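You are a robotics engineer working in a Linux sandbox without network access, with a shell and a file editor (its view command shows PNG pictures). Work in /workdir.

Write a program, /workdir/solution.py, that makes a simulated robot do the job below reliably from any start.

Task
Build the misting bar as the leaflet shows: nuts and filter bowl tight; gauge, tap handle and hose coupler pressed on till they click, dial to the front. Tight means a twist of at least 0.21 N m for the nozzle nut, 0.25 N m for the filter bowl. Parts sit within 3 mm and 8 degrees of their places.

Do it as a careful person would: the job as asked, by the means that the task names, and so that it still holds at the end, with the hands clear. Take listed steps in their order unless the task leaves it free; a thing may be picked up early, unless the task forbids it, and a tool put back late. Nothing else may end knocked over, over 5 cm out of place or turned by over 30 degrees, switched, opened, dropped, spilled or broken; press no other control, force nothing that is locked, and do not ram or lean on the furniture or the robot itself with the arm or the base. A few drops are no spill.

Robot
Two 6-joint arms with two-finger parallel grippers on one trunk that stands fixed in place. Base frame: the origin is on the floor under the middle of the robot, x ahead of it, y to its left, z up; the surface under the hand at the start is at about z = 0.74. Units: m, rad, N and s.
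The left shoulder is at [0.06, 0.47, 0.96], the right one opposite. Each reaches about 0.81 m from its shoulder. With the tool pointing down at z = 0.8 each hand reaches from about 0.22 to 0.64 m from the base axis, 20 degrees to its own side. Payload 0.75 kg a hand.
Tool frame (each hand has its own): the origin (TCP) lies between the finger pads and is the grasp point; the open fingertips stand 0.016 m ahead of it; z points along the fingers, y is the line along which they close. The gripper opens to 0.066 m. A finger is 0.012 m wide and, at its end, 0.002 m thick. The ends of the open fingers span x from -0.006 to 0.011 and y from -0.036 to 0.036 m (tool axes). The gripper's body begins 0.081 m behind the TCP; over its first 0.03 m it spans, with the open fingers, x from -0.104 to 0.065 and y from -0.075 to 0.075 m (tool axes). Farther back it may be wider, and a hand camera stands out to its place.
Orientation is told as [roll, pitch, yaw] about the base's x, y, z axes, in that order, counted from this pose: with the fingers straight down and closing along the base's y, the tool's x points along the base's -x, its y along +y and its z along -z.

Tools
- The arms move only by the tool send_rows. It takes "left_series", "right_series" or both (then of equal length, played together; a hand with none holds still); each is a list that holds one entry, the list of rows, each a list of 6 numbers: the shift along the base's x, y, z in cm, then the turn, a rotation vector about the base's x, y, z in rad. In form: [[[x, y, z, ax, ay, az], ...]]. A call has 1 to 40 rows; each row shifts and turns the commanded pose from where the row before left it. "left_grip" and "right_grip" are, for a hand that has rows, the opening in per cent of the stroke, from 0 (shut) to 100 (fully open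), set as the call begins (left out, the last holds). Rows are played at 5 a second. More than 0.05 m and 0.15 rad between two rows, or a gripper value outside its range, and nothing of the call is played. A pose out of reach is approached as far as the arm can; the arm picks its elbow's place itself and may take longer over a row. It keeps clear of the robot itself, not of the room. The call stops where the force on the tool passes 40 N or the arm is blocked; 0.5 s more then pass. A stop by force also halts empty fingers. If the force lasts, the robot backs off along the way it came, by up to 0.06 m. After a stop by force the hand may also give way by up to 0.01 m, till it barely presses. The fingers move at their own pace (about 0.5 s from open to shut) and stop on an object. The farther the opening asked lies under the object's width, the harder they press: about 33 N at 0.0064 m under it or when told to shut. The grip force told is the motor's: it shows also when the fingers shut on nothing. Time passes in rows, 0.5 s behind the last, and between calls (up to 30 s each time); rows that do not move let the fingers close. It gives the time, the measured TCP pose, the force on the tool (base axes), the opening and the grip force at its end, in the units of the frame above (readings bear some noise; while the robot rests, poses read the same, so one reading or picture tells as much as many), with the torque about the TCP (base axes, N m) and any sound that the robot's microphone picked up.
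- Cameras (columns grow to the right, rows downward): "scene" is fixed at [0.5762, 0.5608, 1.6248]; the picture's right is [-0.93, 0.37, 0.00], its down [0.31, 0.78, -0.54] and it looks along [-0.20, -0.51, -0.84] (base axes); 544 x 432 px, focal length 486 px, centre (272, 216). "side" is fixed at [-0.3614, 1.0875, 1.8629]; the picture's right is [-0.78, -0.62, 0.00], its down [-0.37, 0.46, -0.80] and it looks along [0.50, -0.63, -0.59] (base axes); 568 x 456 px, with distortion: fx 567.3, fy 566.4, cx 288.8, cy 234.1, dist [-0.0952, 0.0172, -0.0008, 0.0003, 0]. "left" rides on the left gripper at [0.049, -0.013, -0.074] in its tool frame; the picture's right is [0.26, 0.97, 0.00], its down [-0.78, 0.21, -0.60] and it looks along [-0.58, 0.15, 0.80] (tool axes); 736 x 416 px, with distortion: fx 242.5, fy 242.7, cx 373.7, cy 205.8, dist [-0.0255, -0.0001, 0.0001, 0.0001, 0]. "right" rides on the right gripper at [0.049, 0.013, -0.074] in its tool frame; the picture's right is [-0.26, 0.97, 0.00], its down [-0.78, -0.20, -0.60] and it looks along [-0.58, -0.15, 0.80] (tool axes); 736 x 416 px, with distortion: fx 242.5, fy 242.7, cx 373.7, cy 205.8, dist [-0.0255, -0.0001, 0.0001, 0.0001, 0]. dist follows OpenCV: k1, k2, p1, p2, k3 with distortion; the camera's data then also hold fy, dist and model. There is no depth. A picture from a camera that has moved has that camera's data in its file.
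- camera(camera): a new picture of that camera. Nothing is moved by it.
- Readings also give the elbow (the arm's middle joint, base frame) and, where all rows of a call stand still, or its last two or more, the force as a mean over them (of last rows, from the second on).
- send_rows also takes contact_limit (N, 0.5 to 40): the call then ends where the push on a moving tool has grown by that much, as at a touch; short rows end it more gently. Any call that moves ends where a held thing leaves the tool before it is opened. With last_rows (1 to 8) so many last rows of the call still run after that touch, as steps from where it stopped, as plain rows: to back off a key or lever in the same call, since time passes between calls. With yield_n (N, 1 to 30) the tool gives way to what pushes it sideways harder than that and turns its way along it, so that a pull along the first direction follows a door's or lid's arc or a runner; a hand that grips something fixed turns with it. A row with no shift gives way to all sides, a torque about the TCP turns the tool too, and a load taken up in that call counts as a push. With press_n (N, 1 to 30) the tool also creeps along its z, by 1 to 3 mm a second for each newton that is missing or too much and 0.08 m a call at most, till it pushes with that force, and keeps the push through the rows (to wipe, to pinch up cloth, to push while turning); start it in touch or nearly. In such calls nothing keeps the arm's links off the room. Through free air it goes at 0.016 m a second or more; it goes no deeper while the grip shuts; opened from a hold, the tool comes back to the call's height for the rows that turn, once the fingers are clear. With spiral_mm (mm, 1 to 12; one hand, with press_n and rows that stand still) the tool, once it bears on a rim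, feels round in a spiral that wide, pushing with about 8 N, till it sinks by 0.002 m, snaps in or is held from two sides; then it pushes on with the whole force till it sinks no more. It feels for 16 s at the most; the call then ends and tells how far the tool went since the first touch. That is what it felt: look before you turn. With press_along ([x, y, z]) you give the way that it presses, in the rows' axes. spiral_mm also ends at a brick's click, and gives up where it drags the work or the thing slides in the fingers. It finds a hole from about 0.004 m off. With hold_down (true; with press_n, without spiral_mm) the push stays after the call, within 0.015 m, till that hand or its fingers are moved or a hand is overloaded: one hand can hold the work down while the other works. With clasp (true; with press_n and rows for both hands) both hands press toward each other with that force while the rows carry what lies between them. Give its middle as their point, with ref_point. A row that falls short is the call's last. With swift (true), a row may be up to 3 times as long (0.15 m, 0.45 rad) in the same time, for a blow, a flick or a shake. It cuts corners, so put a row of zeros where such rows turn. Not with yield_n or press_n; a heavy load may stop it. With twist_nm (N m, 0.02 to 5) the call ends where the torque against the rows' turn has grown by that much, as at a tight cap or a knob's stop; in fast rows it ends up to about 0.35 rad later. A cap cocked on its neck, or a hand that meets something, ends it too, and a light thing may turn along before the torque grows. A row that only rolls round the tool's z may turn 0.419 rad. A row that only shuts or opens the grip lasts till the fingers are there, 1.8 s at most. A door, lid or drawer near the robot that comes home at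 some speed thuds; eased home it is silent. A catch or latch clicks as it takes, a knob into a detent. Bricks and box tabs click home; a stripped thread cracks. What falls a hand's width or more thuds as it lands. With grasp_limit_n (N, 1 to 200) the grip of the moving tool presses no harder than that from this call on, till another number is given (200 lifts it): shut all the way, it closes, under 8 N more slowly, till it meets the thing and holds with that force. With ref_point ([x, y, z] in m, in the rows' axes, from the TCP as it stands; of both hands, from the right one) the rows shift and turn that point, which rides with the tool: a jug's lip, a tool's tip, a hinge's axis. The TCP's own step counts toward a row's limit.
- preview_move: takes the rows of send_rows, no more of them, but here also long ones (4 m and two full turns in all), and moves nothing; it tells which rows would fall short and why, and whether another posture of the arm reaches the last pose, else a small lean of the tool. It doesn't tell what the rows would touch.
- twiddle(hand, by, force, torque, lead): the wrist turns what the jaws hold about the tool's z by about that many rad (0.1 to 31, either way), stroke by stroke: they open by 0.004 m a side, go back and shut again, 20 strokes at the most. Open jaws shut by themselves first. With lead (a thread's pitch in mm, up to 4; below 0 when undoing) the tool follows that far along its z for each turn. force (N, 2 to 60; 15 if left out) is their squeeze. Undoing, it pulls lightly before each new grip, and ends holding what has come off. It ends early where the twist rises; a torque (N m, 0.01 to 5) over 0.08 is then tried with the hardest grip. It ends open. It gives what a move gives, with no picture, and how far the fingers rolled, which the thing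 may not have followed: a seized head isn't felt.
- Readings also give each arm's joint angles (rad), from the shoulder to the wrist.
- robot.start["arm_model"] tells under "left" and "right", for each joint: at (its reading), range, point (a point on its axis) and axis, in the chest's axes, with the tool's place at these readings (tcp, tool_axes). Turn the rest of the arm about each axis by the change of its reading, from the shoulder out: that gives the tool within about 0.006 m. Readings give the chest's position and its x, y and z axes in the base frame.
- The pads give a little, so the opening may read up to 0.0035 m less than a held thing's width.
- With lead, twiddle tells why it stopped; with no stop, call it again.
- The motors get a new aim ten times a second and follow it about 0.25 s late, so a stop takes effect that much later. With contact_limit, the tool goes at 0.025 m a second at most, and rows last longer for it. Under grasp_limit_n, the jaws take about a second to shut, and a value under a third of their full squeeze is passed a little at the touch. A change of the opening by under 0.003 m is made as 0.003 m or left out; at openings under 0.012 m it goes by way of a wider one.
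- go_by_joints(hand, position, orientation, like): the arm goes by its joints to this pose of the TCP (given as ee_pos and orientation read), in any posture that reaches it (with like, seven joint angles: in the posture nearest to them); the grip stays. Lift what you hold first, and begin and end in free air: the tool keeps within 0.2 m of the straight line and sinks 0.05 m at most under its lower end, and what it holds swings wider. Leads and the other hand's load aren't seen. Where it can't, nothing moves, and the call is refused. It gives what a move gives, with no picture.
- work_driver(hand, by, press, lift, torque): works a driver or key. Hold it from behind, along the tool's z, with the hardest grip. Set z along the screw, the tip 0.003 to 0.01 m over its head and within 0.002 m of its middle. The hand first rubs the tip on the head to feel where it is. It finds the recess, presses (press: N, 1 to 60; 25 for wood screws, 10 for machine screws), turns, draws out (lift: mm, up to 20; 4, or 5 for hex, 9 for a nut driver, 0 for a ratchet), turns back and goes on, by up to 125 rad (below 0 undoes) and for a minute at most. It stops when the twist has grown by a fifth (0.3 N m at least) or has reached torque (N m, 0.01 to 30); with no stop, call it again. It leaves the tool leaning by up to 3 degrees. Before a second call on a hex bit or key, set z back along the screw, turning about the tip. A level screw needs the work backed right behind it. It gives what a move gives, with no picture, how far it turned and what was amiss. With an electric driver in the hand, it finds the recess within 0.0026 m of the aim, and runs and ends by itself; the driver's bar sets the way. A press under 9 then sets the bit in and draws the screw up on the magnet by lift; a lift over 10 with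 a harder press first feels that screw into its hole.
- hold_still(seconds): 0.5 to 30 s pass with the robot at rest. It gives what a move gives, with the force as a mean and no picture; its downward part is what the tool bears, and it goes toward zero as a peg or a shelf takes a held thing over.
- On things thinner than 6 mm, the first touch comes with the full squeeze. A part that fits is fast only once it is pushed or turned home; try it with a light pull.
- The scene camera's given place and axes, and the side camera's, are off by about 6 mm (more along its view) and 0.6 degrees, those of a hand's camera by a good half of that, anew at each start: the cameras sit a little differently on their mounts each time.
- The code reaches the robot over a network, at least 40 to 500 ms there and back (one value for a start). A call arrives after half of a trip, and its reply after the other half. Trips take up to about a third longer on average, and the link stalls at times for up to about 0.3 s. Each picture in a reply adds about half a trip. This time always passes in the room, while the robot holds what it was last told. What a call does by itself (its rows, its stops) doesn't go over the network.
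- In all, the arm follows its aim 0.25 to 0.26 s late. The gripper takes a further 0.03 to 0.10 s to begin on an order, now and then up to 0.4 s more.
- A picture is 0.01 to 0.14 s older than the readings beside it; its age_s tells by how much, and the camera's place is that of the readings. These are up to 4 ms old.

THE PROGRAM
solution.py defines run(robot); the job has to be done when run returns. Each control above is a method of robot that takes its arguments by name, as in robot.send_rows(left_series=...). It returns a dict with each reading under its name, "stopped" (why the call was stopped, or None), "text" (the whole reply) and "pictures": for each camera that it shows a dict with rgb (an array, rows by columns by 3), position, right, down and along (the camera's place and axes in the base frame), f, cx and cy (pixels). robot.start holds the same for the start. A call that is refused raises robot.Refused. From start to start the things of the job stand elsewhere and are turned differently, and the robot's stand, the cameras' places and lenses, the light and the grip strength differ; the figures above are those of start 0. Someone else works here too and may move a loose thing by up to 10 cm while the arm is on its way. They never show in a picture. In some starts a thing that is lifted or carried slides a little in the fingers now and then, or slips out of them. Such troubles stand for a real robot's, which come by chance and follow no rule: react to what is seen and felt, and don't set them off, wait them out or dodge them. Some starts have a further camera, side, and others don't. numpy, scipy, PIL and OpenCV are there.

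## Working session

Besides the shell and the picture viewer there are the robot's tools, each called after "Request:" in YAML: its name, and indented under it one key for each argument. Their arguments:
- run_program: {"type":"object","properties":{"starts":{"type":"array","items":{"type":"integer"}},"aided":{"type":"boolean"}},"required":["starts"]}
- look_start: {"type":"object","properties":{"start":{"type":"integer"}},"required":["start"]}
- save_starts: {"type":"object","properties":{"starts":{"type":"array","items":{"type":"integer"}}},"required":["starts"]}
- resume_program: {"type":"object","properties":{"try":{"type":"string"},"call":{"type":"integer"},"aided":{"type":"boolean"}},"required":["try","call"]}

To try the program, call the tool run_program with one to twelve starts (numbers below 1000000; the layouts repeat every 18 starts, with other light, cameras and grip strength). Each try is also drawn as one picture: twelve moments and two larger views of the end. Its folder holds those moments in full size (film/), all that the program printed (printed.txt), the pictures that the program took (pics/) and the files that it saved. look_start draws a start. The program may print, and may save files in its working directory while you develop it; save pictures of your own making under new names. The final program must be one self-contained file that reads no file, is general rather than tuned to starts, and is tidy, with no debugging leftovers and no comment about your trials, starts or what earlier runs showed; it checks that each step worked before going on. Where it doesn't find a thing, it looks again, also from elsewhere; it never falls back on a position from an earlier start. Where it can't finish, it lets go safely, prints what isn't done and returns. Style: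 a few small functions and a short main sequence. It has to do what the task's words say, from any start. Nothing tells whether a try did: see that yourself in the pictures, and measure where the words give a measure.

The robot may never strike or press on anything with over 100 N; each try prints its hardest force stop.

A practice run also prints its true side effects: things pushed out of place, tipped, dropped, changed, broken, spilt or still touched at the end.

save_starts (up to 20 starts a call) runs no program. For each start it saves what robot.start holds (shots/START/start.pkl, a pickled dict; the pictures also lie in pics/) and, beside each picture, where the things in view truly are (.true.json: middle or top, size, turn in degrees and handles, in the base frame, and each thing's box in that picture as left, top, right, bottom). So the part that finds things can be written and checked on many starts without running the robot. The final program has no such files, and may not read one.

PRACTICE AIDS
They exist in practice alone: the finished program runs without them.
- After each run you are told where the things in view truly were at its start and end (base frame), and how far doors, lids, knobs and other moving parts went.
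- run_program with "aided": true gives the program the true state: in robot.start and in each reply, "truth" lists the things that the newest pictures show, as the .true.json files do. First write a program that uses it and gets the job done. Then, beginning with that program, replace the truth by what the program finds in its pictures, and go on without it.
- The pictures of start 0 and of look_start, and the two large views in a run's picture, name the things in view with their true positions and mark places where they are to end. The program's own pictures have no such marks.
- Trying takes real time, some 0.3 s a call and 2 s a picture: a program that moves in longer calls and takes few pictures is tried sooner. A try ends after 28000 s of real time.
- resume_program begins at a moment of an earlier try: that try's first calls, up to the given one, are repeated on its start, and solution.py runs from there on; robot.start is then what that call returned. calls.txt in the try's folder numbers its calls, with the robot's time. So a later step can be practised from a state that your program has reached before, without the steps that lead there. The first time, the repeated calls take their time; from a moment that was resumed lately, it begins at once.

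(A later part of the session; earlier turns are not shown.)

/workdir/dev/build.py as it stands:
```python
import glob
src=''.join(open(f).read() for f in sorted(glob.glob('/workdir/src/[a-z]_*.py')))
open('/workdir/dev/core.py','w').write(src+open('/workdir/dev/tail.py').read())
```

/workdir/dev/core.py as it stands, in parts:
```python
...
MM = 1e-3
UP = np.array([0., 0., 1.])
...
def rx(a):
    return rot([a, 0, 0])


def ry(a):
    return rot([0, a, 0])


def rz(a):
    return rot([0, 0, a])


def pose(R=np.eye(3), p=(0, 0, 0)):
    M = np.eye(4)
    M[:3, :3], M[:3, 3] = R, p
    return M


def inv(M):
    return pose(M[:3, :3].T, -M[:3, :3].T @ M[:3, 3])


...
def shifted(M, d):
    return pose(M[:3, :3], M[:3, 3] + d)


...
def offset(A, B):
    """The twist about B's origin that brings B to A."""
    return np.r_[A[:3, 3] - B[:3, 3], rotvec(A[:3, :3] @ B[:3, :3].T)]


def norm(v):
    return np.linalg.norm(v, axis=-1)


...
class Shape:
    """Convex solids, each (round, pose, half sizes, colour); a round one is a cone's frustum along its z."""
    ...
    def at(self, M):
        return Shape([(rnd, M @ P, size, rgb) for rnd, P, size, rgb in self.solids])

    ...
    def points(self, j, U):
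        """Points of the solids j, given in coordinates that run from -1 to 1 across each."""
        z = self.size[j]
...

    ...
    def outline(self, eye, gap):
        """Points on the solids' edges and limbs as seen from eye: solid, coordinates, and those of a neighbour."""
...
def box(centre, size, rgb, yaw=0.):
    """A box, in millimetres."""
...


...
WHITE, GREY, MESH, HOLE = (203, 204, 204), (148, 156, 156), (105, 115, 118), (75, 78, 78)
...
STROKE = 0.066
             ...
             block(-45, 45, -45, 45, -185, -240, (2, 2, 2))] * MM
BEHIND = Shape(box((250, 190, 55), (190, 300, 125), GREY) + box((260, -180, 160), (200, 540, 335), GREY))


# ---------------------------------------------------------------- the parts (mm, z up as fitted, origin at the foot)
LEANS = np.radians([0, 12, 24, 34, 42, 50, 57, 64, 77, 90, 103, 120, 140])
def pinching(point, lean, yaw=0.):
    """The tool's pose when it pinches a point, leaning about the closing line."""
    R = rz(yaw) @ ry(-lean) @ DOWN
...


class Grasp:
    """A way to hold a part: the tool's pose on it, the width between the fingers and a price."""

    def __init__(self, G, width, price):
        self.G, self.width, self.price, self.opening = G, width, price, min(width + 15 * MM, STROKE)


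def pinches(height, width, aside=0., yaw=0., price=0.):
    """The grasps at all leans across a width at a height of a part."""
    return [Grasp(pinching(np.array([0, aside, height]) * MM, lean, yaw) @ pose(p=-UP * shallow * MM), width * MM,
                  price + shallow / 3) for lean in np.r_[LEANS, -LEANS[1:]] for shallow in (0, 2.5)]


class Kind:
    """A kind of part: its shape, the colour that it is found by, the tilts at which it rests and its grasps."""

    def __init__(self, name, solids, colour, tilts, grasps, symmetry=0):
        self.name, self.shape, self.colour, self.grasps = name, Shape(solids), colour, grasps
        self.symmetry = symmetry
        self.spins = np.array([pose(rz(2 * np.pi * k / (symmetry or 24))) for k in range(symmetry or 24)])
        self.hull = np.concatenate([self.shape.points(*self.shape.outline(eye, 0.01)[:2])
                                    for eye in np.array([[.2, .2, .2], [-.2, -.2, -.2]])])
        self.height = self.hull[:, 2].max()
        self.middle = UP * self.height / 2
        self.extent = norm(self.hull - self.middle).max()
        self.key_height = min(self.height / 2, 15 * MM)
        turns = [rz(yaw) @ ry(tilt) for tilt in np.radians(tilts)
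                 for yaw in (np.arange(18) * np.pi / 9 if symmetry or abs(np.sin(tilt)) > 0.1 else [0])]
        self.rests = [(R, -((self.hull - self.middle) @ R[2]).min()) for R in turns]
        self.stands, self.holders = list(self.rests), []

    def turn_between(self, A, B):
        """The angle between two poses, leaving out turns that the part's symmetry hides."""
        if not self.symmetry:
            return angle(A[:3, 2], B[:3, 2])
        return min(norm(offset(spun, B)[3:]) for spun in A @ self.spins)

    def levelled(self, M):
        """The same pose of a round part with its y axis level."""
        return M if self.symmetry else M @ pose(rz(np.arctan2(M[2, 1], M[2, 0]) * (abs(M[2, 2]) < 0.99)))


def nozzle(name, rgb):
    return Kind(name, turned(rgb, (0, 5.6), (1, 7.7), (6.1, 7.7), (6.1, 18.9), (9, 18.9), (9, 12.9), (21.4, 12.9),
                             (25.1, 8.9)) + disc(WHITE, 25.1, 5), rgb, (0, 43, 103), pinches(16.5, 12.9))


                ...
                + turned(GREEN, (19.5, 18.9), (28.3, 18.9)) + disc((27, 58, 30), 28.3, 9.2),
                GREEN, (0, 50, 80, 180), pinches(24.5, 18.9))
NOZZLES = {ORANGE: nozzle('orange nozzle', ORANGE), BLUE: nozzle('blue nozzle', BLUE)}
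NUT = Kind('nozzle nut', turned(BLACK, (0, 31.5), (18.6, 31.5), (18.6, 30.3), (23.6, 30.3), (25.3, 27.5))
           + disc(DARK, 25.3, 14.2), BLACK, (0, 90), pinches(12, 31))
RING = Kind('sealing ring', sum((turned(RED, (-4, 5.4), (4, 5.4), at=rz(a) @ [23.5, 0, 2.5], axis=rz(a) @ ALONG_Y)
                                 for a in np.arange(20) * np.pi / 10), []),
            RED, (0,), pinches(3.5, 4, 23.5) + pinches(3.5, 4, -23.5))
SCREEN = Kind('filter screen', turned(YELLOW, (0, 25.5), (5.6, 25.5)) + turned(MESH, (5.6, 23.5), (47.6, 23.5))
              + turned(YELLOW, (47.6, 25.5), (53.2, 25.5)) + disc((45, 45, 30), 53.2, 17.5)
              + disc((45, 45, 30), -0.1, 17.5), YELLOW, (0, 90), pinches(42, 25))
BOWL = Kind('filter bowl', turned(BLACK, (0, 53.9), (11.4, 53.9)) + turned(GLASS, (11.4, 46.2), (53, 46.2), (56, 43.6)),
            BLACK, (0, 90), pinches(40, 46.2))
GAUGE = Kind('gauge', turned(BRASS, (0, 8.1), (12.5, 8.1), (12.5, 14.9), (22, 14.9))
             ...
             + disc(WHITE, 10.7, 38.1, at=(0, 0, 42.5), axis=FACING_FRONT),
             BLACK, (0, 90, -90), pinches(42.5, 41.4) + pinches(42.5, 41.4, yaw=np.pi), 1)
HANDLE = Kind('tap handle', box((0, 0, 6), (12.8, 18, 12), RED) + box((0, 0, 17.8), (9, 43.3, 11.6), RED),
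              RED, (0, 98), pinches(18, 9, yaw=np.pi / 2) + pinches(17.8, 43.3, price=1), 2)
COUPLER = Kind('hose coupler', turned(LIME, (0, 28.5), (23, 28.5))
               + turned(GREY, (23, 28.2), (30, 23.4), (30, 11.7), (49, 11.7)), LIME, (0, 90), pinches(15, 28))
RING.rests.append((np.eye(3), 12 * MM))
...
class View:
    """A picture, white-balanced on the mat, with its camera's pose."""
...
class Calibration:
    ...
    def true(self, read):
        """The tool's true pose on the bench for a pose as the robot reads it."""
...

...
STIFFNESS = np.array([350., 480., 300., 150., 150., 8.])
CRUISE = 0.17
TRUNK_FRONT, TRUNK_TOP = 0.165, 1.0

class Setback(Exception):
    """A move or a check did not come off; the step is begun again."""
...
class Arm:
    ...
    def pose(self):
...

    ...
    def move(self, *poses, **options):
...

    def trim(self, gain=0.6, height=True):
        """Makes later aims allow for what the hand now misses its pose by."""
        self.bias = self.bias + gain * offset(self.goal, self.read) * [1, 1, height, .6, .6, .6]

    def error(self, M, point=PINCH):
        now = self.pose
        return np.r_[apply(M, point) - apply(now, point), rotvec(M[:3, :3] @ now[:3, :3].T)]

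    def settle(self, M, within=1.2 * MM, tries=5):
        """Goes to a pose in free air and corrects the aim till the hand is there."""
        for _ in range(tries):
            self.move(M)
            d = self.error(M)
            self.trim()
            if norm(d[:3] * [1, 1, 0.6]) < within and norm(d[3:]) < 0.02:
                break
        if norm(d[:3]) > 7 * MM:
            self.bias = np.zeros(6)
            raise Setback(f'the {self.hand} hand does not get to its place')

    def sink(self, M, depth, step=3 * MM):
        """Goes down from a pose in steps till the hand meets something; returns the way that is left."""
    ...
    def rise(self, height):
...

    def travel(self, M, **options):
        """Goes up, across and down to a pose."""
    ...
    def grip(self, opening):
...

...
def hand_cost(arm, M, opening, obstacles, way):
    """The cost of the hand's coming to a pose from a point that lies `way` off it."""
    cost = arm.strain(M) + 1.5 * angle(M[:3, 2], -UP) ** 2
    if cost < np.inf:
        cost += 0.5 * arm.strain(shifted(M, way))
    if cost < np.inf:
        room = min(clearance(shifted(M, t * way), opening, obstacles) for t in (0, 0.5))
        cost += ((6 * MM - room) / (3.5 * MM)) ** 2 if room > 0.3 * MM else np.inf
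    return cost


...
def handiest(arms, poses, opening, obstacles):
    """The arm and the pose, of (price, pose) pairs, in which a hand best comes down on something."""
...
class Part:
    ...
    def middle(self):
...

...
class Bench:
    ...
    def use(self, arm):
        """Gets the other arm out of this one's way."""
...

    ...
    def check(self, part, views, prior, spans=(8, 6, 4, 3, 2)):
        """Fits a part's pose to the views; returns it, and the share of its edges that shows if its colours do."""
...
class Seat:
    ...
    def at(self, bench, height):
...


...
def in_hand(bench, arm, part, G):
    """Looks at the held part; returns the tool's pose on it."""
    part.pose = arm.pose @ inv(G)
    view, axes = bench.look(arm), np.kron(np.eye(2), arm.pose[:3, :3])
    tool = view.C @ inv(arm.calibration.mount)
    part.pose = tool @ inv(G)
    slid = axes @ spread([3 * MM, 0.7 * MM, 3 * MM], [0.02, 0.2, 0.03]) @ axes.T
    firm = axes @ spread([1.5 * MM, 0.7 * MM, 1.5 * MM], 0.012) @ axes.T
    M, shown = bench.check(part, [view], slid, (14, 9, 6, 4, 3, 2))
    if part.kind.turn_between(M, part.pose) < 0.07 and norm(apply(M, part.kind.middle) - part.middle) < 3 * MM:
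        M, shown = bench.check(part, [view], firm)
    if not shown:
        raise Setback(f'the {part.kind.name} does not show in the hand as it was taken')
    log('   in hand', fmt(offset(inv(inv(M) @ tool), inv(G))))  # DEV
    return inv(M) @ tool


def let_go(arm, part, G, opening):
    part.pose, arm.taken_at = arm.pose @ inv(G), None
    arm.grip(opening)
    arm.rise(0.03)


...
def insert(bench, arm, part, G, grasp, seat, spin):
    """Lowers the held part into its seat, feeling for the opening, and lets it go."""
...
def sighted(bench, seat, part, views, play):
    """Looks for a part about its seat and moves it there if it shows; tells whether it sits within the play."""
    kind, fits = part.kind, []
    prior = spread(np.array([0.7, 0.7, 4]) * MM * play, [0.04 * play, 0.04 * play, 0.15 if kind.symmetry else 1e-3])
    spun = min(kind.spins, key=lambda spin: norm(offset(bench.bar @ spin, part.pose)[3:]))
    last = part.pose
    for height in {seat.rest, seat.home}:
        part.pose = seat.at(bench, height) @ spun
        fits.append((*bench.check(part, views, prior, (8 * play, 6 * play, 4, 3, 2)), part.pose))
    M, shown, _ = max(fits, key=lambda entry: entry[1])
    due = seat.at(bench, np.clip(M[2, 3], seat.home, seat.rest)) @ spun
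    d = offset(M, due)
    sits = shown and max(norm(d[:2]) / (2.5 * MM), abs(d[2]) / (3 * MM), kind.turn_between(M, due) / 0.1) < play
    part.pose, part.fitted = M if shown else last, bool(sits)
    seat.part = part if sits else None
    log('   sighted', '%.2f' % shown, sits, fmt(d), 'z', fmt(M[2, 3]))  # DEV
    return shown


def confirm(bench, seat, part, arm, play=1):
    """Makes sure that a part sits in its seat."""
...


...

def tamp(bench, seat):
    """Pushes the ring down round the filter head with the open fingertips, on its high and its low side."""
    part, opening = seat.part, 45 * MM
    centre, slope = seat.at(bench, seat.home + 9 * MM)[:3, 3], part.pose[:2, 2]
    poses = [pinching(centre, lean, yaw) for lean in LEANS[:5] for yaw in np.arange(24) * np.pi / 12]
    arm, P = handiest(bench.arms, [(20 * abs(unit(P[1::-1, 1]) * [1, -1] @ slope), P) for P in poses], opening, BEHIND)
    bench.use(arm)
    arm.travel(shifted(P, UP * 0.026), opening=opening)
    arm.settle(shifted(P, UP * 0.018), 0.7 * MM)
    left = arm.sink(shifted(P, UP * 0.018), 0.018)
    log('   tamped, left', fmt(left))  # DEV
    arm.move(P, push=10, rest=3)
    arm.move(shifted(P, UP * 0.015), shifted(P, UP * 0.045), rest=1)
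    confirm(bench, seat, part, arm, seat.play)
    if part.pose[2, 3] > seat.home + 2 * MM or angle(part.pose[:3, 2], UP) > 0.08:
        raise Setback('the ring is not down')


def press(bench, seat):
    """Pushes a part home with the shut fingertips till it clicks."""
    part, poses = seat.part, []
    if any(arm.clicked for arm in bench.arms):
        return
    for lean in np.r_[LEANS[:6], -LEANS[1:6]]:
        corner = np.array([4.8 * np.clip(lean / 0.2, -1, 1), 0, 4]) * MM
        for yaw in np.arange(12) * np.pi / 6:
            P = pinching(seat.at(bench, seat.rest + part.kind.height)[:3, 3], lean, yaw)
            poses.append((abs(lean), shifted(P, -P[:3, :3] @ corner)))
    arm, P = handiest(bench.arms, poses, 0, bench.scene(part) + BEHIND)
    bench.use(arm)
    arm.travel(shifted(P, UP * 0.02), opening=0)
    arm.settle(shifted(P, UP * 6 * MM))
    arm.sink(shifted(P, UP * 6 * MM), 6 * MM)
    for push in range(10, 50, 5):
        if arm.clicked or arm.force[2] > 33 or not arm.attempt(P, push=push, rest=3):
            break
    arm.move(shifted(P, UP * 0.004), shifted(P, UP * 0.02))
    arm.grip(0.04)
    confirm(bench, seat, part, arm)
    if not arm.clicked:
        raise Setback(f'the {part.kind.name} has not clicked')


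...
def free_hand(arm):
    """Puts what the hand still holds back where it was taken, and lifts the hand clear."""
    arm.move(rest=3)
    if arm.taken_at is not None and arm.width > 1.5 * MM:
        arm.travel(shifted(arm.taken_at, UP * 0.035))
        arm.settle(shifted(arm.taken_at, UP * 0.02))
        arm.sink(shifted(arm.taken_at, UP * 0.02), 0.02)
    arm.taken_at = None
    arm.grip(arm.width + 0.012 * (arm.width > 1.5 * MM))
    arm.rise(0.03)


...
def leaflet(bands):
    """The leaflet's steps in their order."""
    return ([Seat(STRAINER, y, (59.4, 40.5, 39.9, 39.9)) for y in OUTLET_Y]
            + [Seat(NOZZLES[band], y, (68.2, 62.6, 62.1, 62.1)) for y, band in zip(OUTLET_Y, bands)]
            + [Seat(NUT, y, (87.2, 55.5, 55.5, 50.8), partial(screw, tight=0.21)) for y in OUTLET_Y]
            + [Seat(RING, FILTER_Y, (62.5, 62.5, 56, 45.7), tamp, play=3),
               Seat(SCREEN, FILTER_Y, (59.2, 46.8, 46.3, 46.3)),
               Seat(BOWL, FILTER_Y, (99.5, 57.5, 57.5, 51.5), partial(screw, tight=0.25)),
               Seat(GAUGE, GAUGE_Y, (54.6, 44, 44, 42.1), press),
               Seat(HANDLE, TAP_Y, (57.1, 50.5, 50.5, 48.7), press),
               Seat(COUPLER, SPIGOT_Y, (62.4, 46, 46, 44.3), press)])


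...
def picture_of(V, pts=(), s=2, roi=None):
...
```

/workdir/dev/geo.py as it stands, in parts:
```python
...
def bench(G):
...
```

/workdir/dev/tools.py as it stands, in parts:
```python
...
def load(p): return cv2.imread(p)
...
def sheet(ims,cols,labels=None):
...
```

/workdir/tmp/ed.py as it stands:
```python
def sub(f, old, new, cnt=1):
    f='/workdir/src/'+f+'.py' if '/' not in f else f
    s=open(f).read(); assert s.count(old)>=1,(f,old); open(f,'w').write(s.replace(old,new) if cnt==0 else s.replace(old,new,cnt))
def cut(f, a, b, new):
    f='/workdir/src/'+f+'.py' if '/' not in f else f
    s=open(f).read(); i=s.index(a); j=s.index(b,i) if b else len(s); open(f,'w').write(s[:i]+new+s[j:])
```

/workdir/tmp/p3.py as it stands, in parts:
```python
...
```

View /workdir/tmp/a.png

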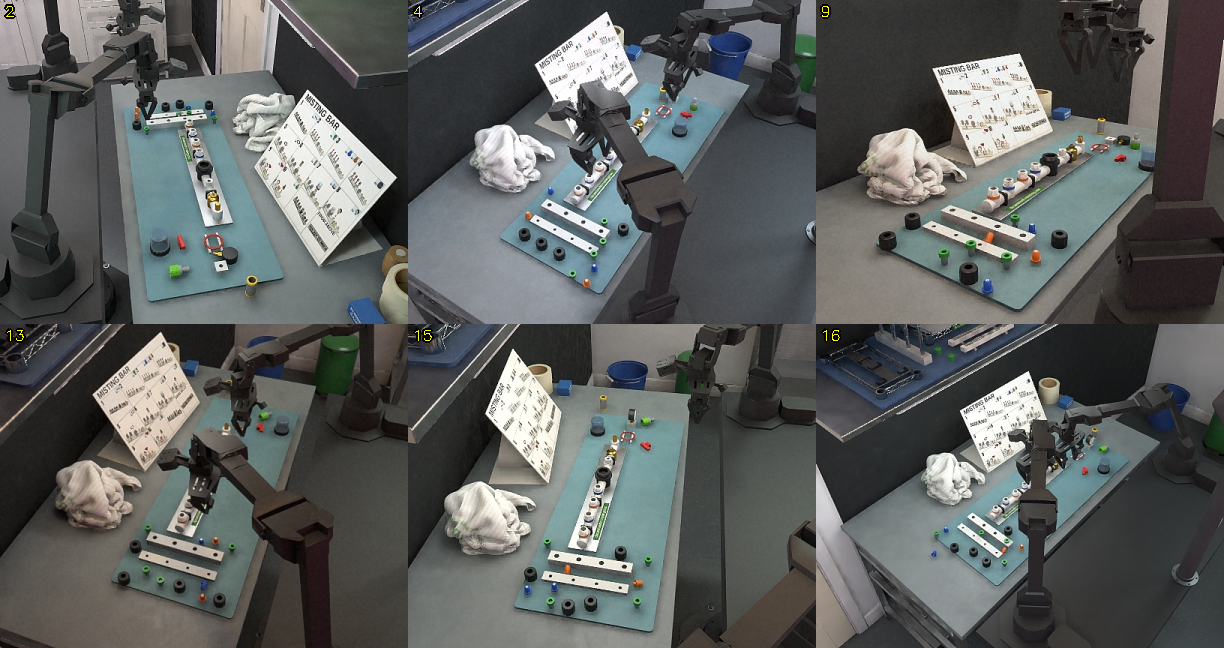

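```bash
cd /workdir; cat > tmp/b1.py <<'E'
import sys; sys.path.insert(0,'/workdir/dev')
from off import *
ims=[]
slab=Shape([(False,pose(ry(0.42),(0.236,-0.18,0.135)),np.array([.012,.235,.165]),GREY)]+box((250, 190, 55), (190, 300, 125), GREY))
for s in (2,9,15,0):
    st=pickle.load(open(f'shots/{s}/start.pkl','rb')); p=st['pictures']['scene']
    T=json.load(open(sorted(glob.glob(f'/workdir/shots/{s}/**/*scene*.true.json',recursive=True))[0]))['things'][0]
    B=pose(rz(np.radians(T['yaw']+90)),(T['centre'][0],T['centre'][1],0.748))
    C=inv(B)@pose(np.array([p['right'],p['down'],p['along']]).T,p['position']); V=View(p,C); V.rgb=np.asarray(p['rgb'],np.float32)
    X=slab.points(*slab.outline(C[:3,3],0.008)[:2]); ims.append(cv2.rotate(picture_of(V,[X],1),cv2.ROTATE_180))
cv2.imwrite('tmp/a.png',sheet([cv2.resize(i,(500,400)) for i in ims],2))
E
python tmp/b1.py
```

```text
(no output)
```

View /workdir/tmp/a.png

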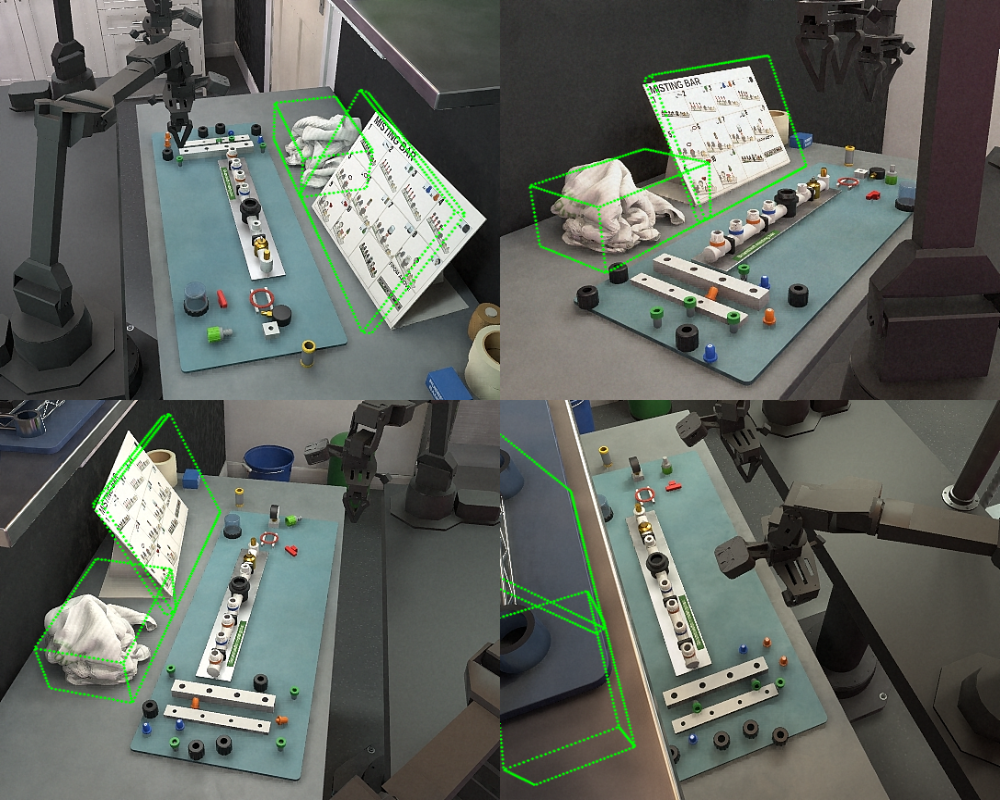

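```bash
cd /workdir/tmp; python - <<'E'
from ed import *
cut('b_model','BEHIND = ',None,'''BEHIND = Shape(box((250, 190, 55), (190, 300, 125), GREY)
               + [(False, pose(ry(0.42), (0.275, -0.19, 0.135)), np.array([0.04, 0.255, 0.175]), GREY)])
''')
cut('b_parts','class Grasp','class Kind','''class Grasp:
    """A way to hold a part: the tool's pose on it, the width between the fingers, how far they open, and a price."""

    def __init__(self, G, width, room, price):
        self.G, self.width, self.opening, self.price = G, width * MM, min((width + room) * MM, STROKE), price


def pinches(point, width, turn=np.eye(3), leans=np.r_[LEANS, -LEANS[1:]], price=0.):
    """The grasps across a width at a point of a part: at all leans, and for tight spots shallower and narrower."""
    return [Grasp(pose(turn, np.array(point) * MM) @ pinching(np.zeros(3), lean) @ pose(p=-UP * shallow * MM),
                  width, room, price + extra)
            for lean in leans for shallow, room, extra in ((0, 15, 0), (2.5, 10, 0.8), (4.5, 7, 3))]


def endwise(length):
    """The grasps across the two ends of a lying part."""
    return pinches((0, 0, length / 2), length, rx(np.pi / 2), [0], 1)


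''')
sub('b_parts','pinches(16.5, 12.9))','\n                pinches((0, 0, 16.5), 12.9) + endwise(25.1))'.replace('\n                ','',1))
sub('b_parts','pinches(24.5, 18.9))','pinches((0, 0, 24.5), 18.9) + endwise(28.3))')
sub('b_parts','pinches(12, 31))','pinches((0, 0, 12), 31) + endwise(25.3))')
sub('b_parts','pinches(3.5, 4, 23.5) + pinches(3.5, 4, -23.5))','pinches((0, 23.5, 3.5), 4)[::3] + pinches((0, -23.5, 3.5), 4)[::3])')
sub('b_parts','[23.5, 0, 2.5]','[23.65, 0, 2.3]')
sub('b_parts','pinches(42, 25))','pinches((0, 0, 42), 25) + endwise(53.2))')
sub('b_parts','pinches(40, 46.2))','pinches((0, 0, 40), 46.2))')
sub('b_parts','pinches(42.5, 41.4) + pinches(42.5, 41.4, yaw=np.pi), 1)','''pinches((0, 0, 42.5), 41.4) + pinches((0, 0, 42.5), 41.4, rz(np.pi))
             + sum((pinches((0, 0, 42.5), 41.4, rx(a), [np.pi / 2, -np.pi / 2], 1) for a in (-.9, -.45, .45, .9)), []), 1)''')
sub('b_parts','pinches(18, 9, yaw=np.pi / 2) + pinches(17.8, 43.3, price=1), 2)','''pinches((0, 0, 18), 9, rz(np.pi / 2))
              + sum((pinches((x, 0, 17.8), 43.3, price=1)[::3] for x in (-3, 0, 3)), []), 2)''')
sub('b_parts','pinches(15, 28))','pinches((0, 0, 15), 28) + endwise(49))')
sub('g_plan','for t in (0, 0.5))','for t in (0, 0.5, 1))')
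cut('f_move','    def trim','    def error','''    def trim(self, gain=0.6, height=True):
        """Makes later aims allow for what the hand now misses its pose by, unless it stands on something."""
        share = gain * np.array([1, 1, height and self.force[2] < 4, 0.6, 0.6, 0.6])
        self.bias = np.clip(self.bias + share * offset(self.goal, self.read), -MOST_BIAS, MOST_BIAS)

''')
sub('f_move','CRUISE = 0.17\n','MOST_BIAS = np.repeat([12 * MM, 0.04], 3)\nCRUISE = 0.17\n')
sub('f_move','            if norm(d[:3] * [1, 1, 0.6]) < within and norm(d[3:]) < 0.02:','            if (norm(d[:3] * [1, 1, 0.6]) < within and norm(d[3:]) < 0.02) or self.force[2] > 9:')
cut('i_job','    M, shown = bench.check(part, [view], slid','    if not shown:\n        raise Setback(f\'the {part.kind.name} does not show','''    fits = [bench.check(part, [view], firm), bench.check(part, [view], slid),
            bench.check(part, [view], slid, (16, 11, 7, 4, 3, 2))]
    M, shown = max(fits, key=lambda entry: entry[1] + 0.1 * (entry is fits[0]))
''')
sub('i_job','''    arm.grip(opening)
    arm.rise(0.03)''','''    arm.grip(opening)
    arm.rise(max(0.03, part.middle[2] + part.kind.height / 2 - arm.pose[2, 3] + 0.025))''')
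sub('i_job',"(8 * play, 6 * play, 4, 3, 2)), part.pose))","(8 + 2 * play, 7, 4, 3, 2)))".replace("(8 + 2 * play, 7, 4, 3, 2)))","(8 + 2 * play, 7, 4, 3, 2)))"))
sub('i_job',"fits.append((*bench.check(part, views, prior, (8 + 2 * play, 7, 4, 3, 2)))","fits.append(bench.check(part, views, prior, (8 + 2 * play, 7, 4, 3, 2)))")
sub('i_job',"M, shown, _ = max(fits","M, shown = max(fits")
sub('i_job',"    sits = shown and max(norm(d[:2]) / (2.5 * MM), abs(d[2]) / (3 * MM), kind.turn_between(M, due) / 0.1) < play\n",
"    sits = shown and norm(d[:2]) < (1.8 + 0.7 * play) * MM and max(abs(d[2]) / (3 * MM), kind.turn_between(M, due) / 0.1) < play\n")
cut('i_job','def tamp','def press','''def tamp(bench, seat):
    """Pushes the ring down round the filter head with the open fingertips, on its high and its low side."""
    part, opening = seat.part, 45 * MM
    for _ in range(4):
        centre, slope = seat.at(bench, seat.home + 9 * MM)[:3, 3], part.pose[:2, 2]
        if part.pose[2, 3] < seat.home + 4 * MM and norm(slope) < 0.1:
            return
        poses = [pinching(centre, lean, yaw) for lean in LEANS[:5] for yaw in np.arange(24) * np.pi / 12]
        arm, P = handiest(bench.arms, [(20 * abs(P[1::-1, 1] * [1, -1] @ slope), P) for P in poses], opening, BEHIND)
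        bench.use(arm)
        arm.travel(shifted(P, UP * 0.028), opening=opening)
        arm.settle(shifted(P, UP * 0.02), 0.7 * MM)
        arm.sink(shifted(P, UP * 0.02), 0.02)
        arm.move(P, push=10, rest=3)
        arm.move(shifted(P, UP * 0.015), shifted(P, UP * 0.045), rest=1)
        confirm(bench, seat, part, arm, seat.play)
    raise Setback('the ring is not down')


''')
sub('i_job',"    arm.travel(shifted(P, UP * 0.02), opening=0)\n","    arm.travel(shifted(P, UP * 0.02))\n    arm.grip(0)\n")
sub('i_job',"(62.5, 62.5, 56, 45.7), tamp, play=3)","(64.5, 63.5, 56, 46), tamp, play=4)")
sub('i_job',"1.5 * MM))\n    arm.rise(0.03)","1.5 * MM))\n    arm.rise(0.045)")
E
cd ..; time python tmp/p3.py 024_4 16; time python tmp/p3.py 024_2 15
```

```text
[-109.9 -312.9 7.6] tilt 96 dir -83 yaw -83
takes r l-103 w43 c0.3, r l-90 w43 c0.5, r l90 w43 c0.5, r l103 w43 c0.6, r l77 w43 c0.9, r l-120 w43 c1.0, r l-77 w43 c1.3, r l120 w43 c1.5, r l64 w43 c1.6, r l-103 w43 c1.9, r l57 w43 c2.0, r l90 w43 c2.0, r l-90 w43 c2.0, r l-64 w43 c2.2, r l103 w43 c2.2, r l-57 w43 c2.7, r l77 w43 c2.9, r l-120 w43 c3.0, r l140 w43 c3.1, r l-50 w43 c3.1, r l-77 w43 c3.3
puts r l0 w9 c0.1, r l0 w9 c0.1, r l-12 w9 c0.1, r l-12 w9 c0.1, r l12 w9 c0.2, r l12 w9 c0.2, r l24 w9 c0.5, r l24 w9 c0.5, r l-24 w9 c0.6, r l-24 w9 c0.6, r l-34 w9 c1.0, r l-34 w9 c1.0, r l34 w9 c1.0, r l34 w9 c1.0, r l-42 w9 c1.4, r l-42 w9 c1.4, r l42 w9 c1.6, r l42 w9 c1.6, r l-50 w9 c1.9, r l-50 w9 c1.9, r l50 w9 c2.2, r l50 w9 c2.2, r l-57 w9 c2.4, r l-57 w9 c2.4, r l57 w9 c2.7, r l57 w9 c2.7, r l64 w9 c3.3, r l64
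108
  99.1 inf 0.1 [-160.0 0.0 0.0] tilt 0 dir 0 yaw -20
  99.1 inf 0.1 [-160.0 0.0 0.0] tilt 0 dir 0 yaw 160
  99.1 inf 0.1 [-160.0 -150.0 0.0] tilt 0 dir 0 yaw -40
[-39.2 -338.8 11.6] tilt 90 dir -21 yaw 159
takes r l-90 w41 c1.5, r l-90 w41 c1.8, r l-64 w41 c1.8, r l-77 w41 c1.9, r l-57 w41 c2.5, r l-77 w41 c3.2, r l-64 w41 c3.4, r l-57 w41 c3.5
puts r l0 w41 c0.0, r l0 w41 c0.0, r l12 w41 c0.1, r l12 w41 c0.1, r l24 w41 c0.4, r l24 w41 c0.4, r l-12 w41 c0.4, r l0 w41 c0.5, r l0 w41 c0.5, r l-12 w41 c0.5, r l12 w41 c0.5, r l12 w41 c0.5, r l24 w41 c0.7, r l24 w41 c0.7, r l-12 w41 c0.8, r l-12 w41 c0.8, r l34 w41 c0.9, r l34 w41 c0.9, r l34 w41 c1.0, r l34 w41 c1.0, r l42 w41 c1.5, r l42 w41 c1.5, r l42 w41 c1.5, r l42 w41 c1.5, r l50 w41 c2.2, r l50 w41 c2.2, r l5
120
  6.7 6.5 0.2 [-29.9 -385.2 3.7] tilt 0 dir 0 yaw -90
  6.8 6.7 0.1 [-29.9 -385.2 3.7] tilt 0 dir 0 yaw -60
  6.8 6.7 0.1 [-29.9 -385.2 3.7] tilt 0 dir 0 yaw 60
real	0m20.873s
user	0m16.775s
sys	0m4.185s

real	0m13.674s
user	0m11.014s
sys	0m2.758s
```

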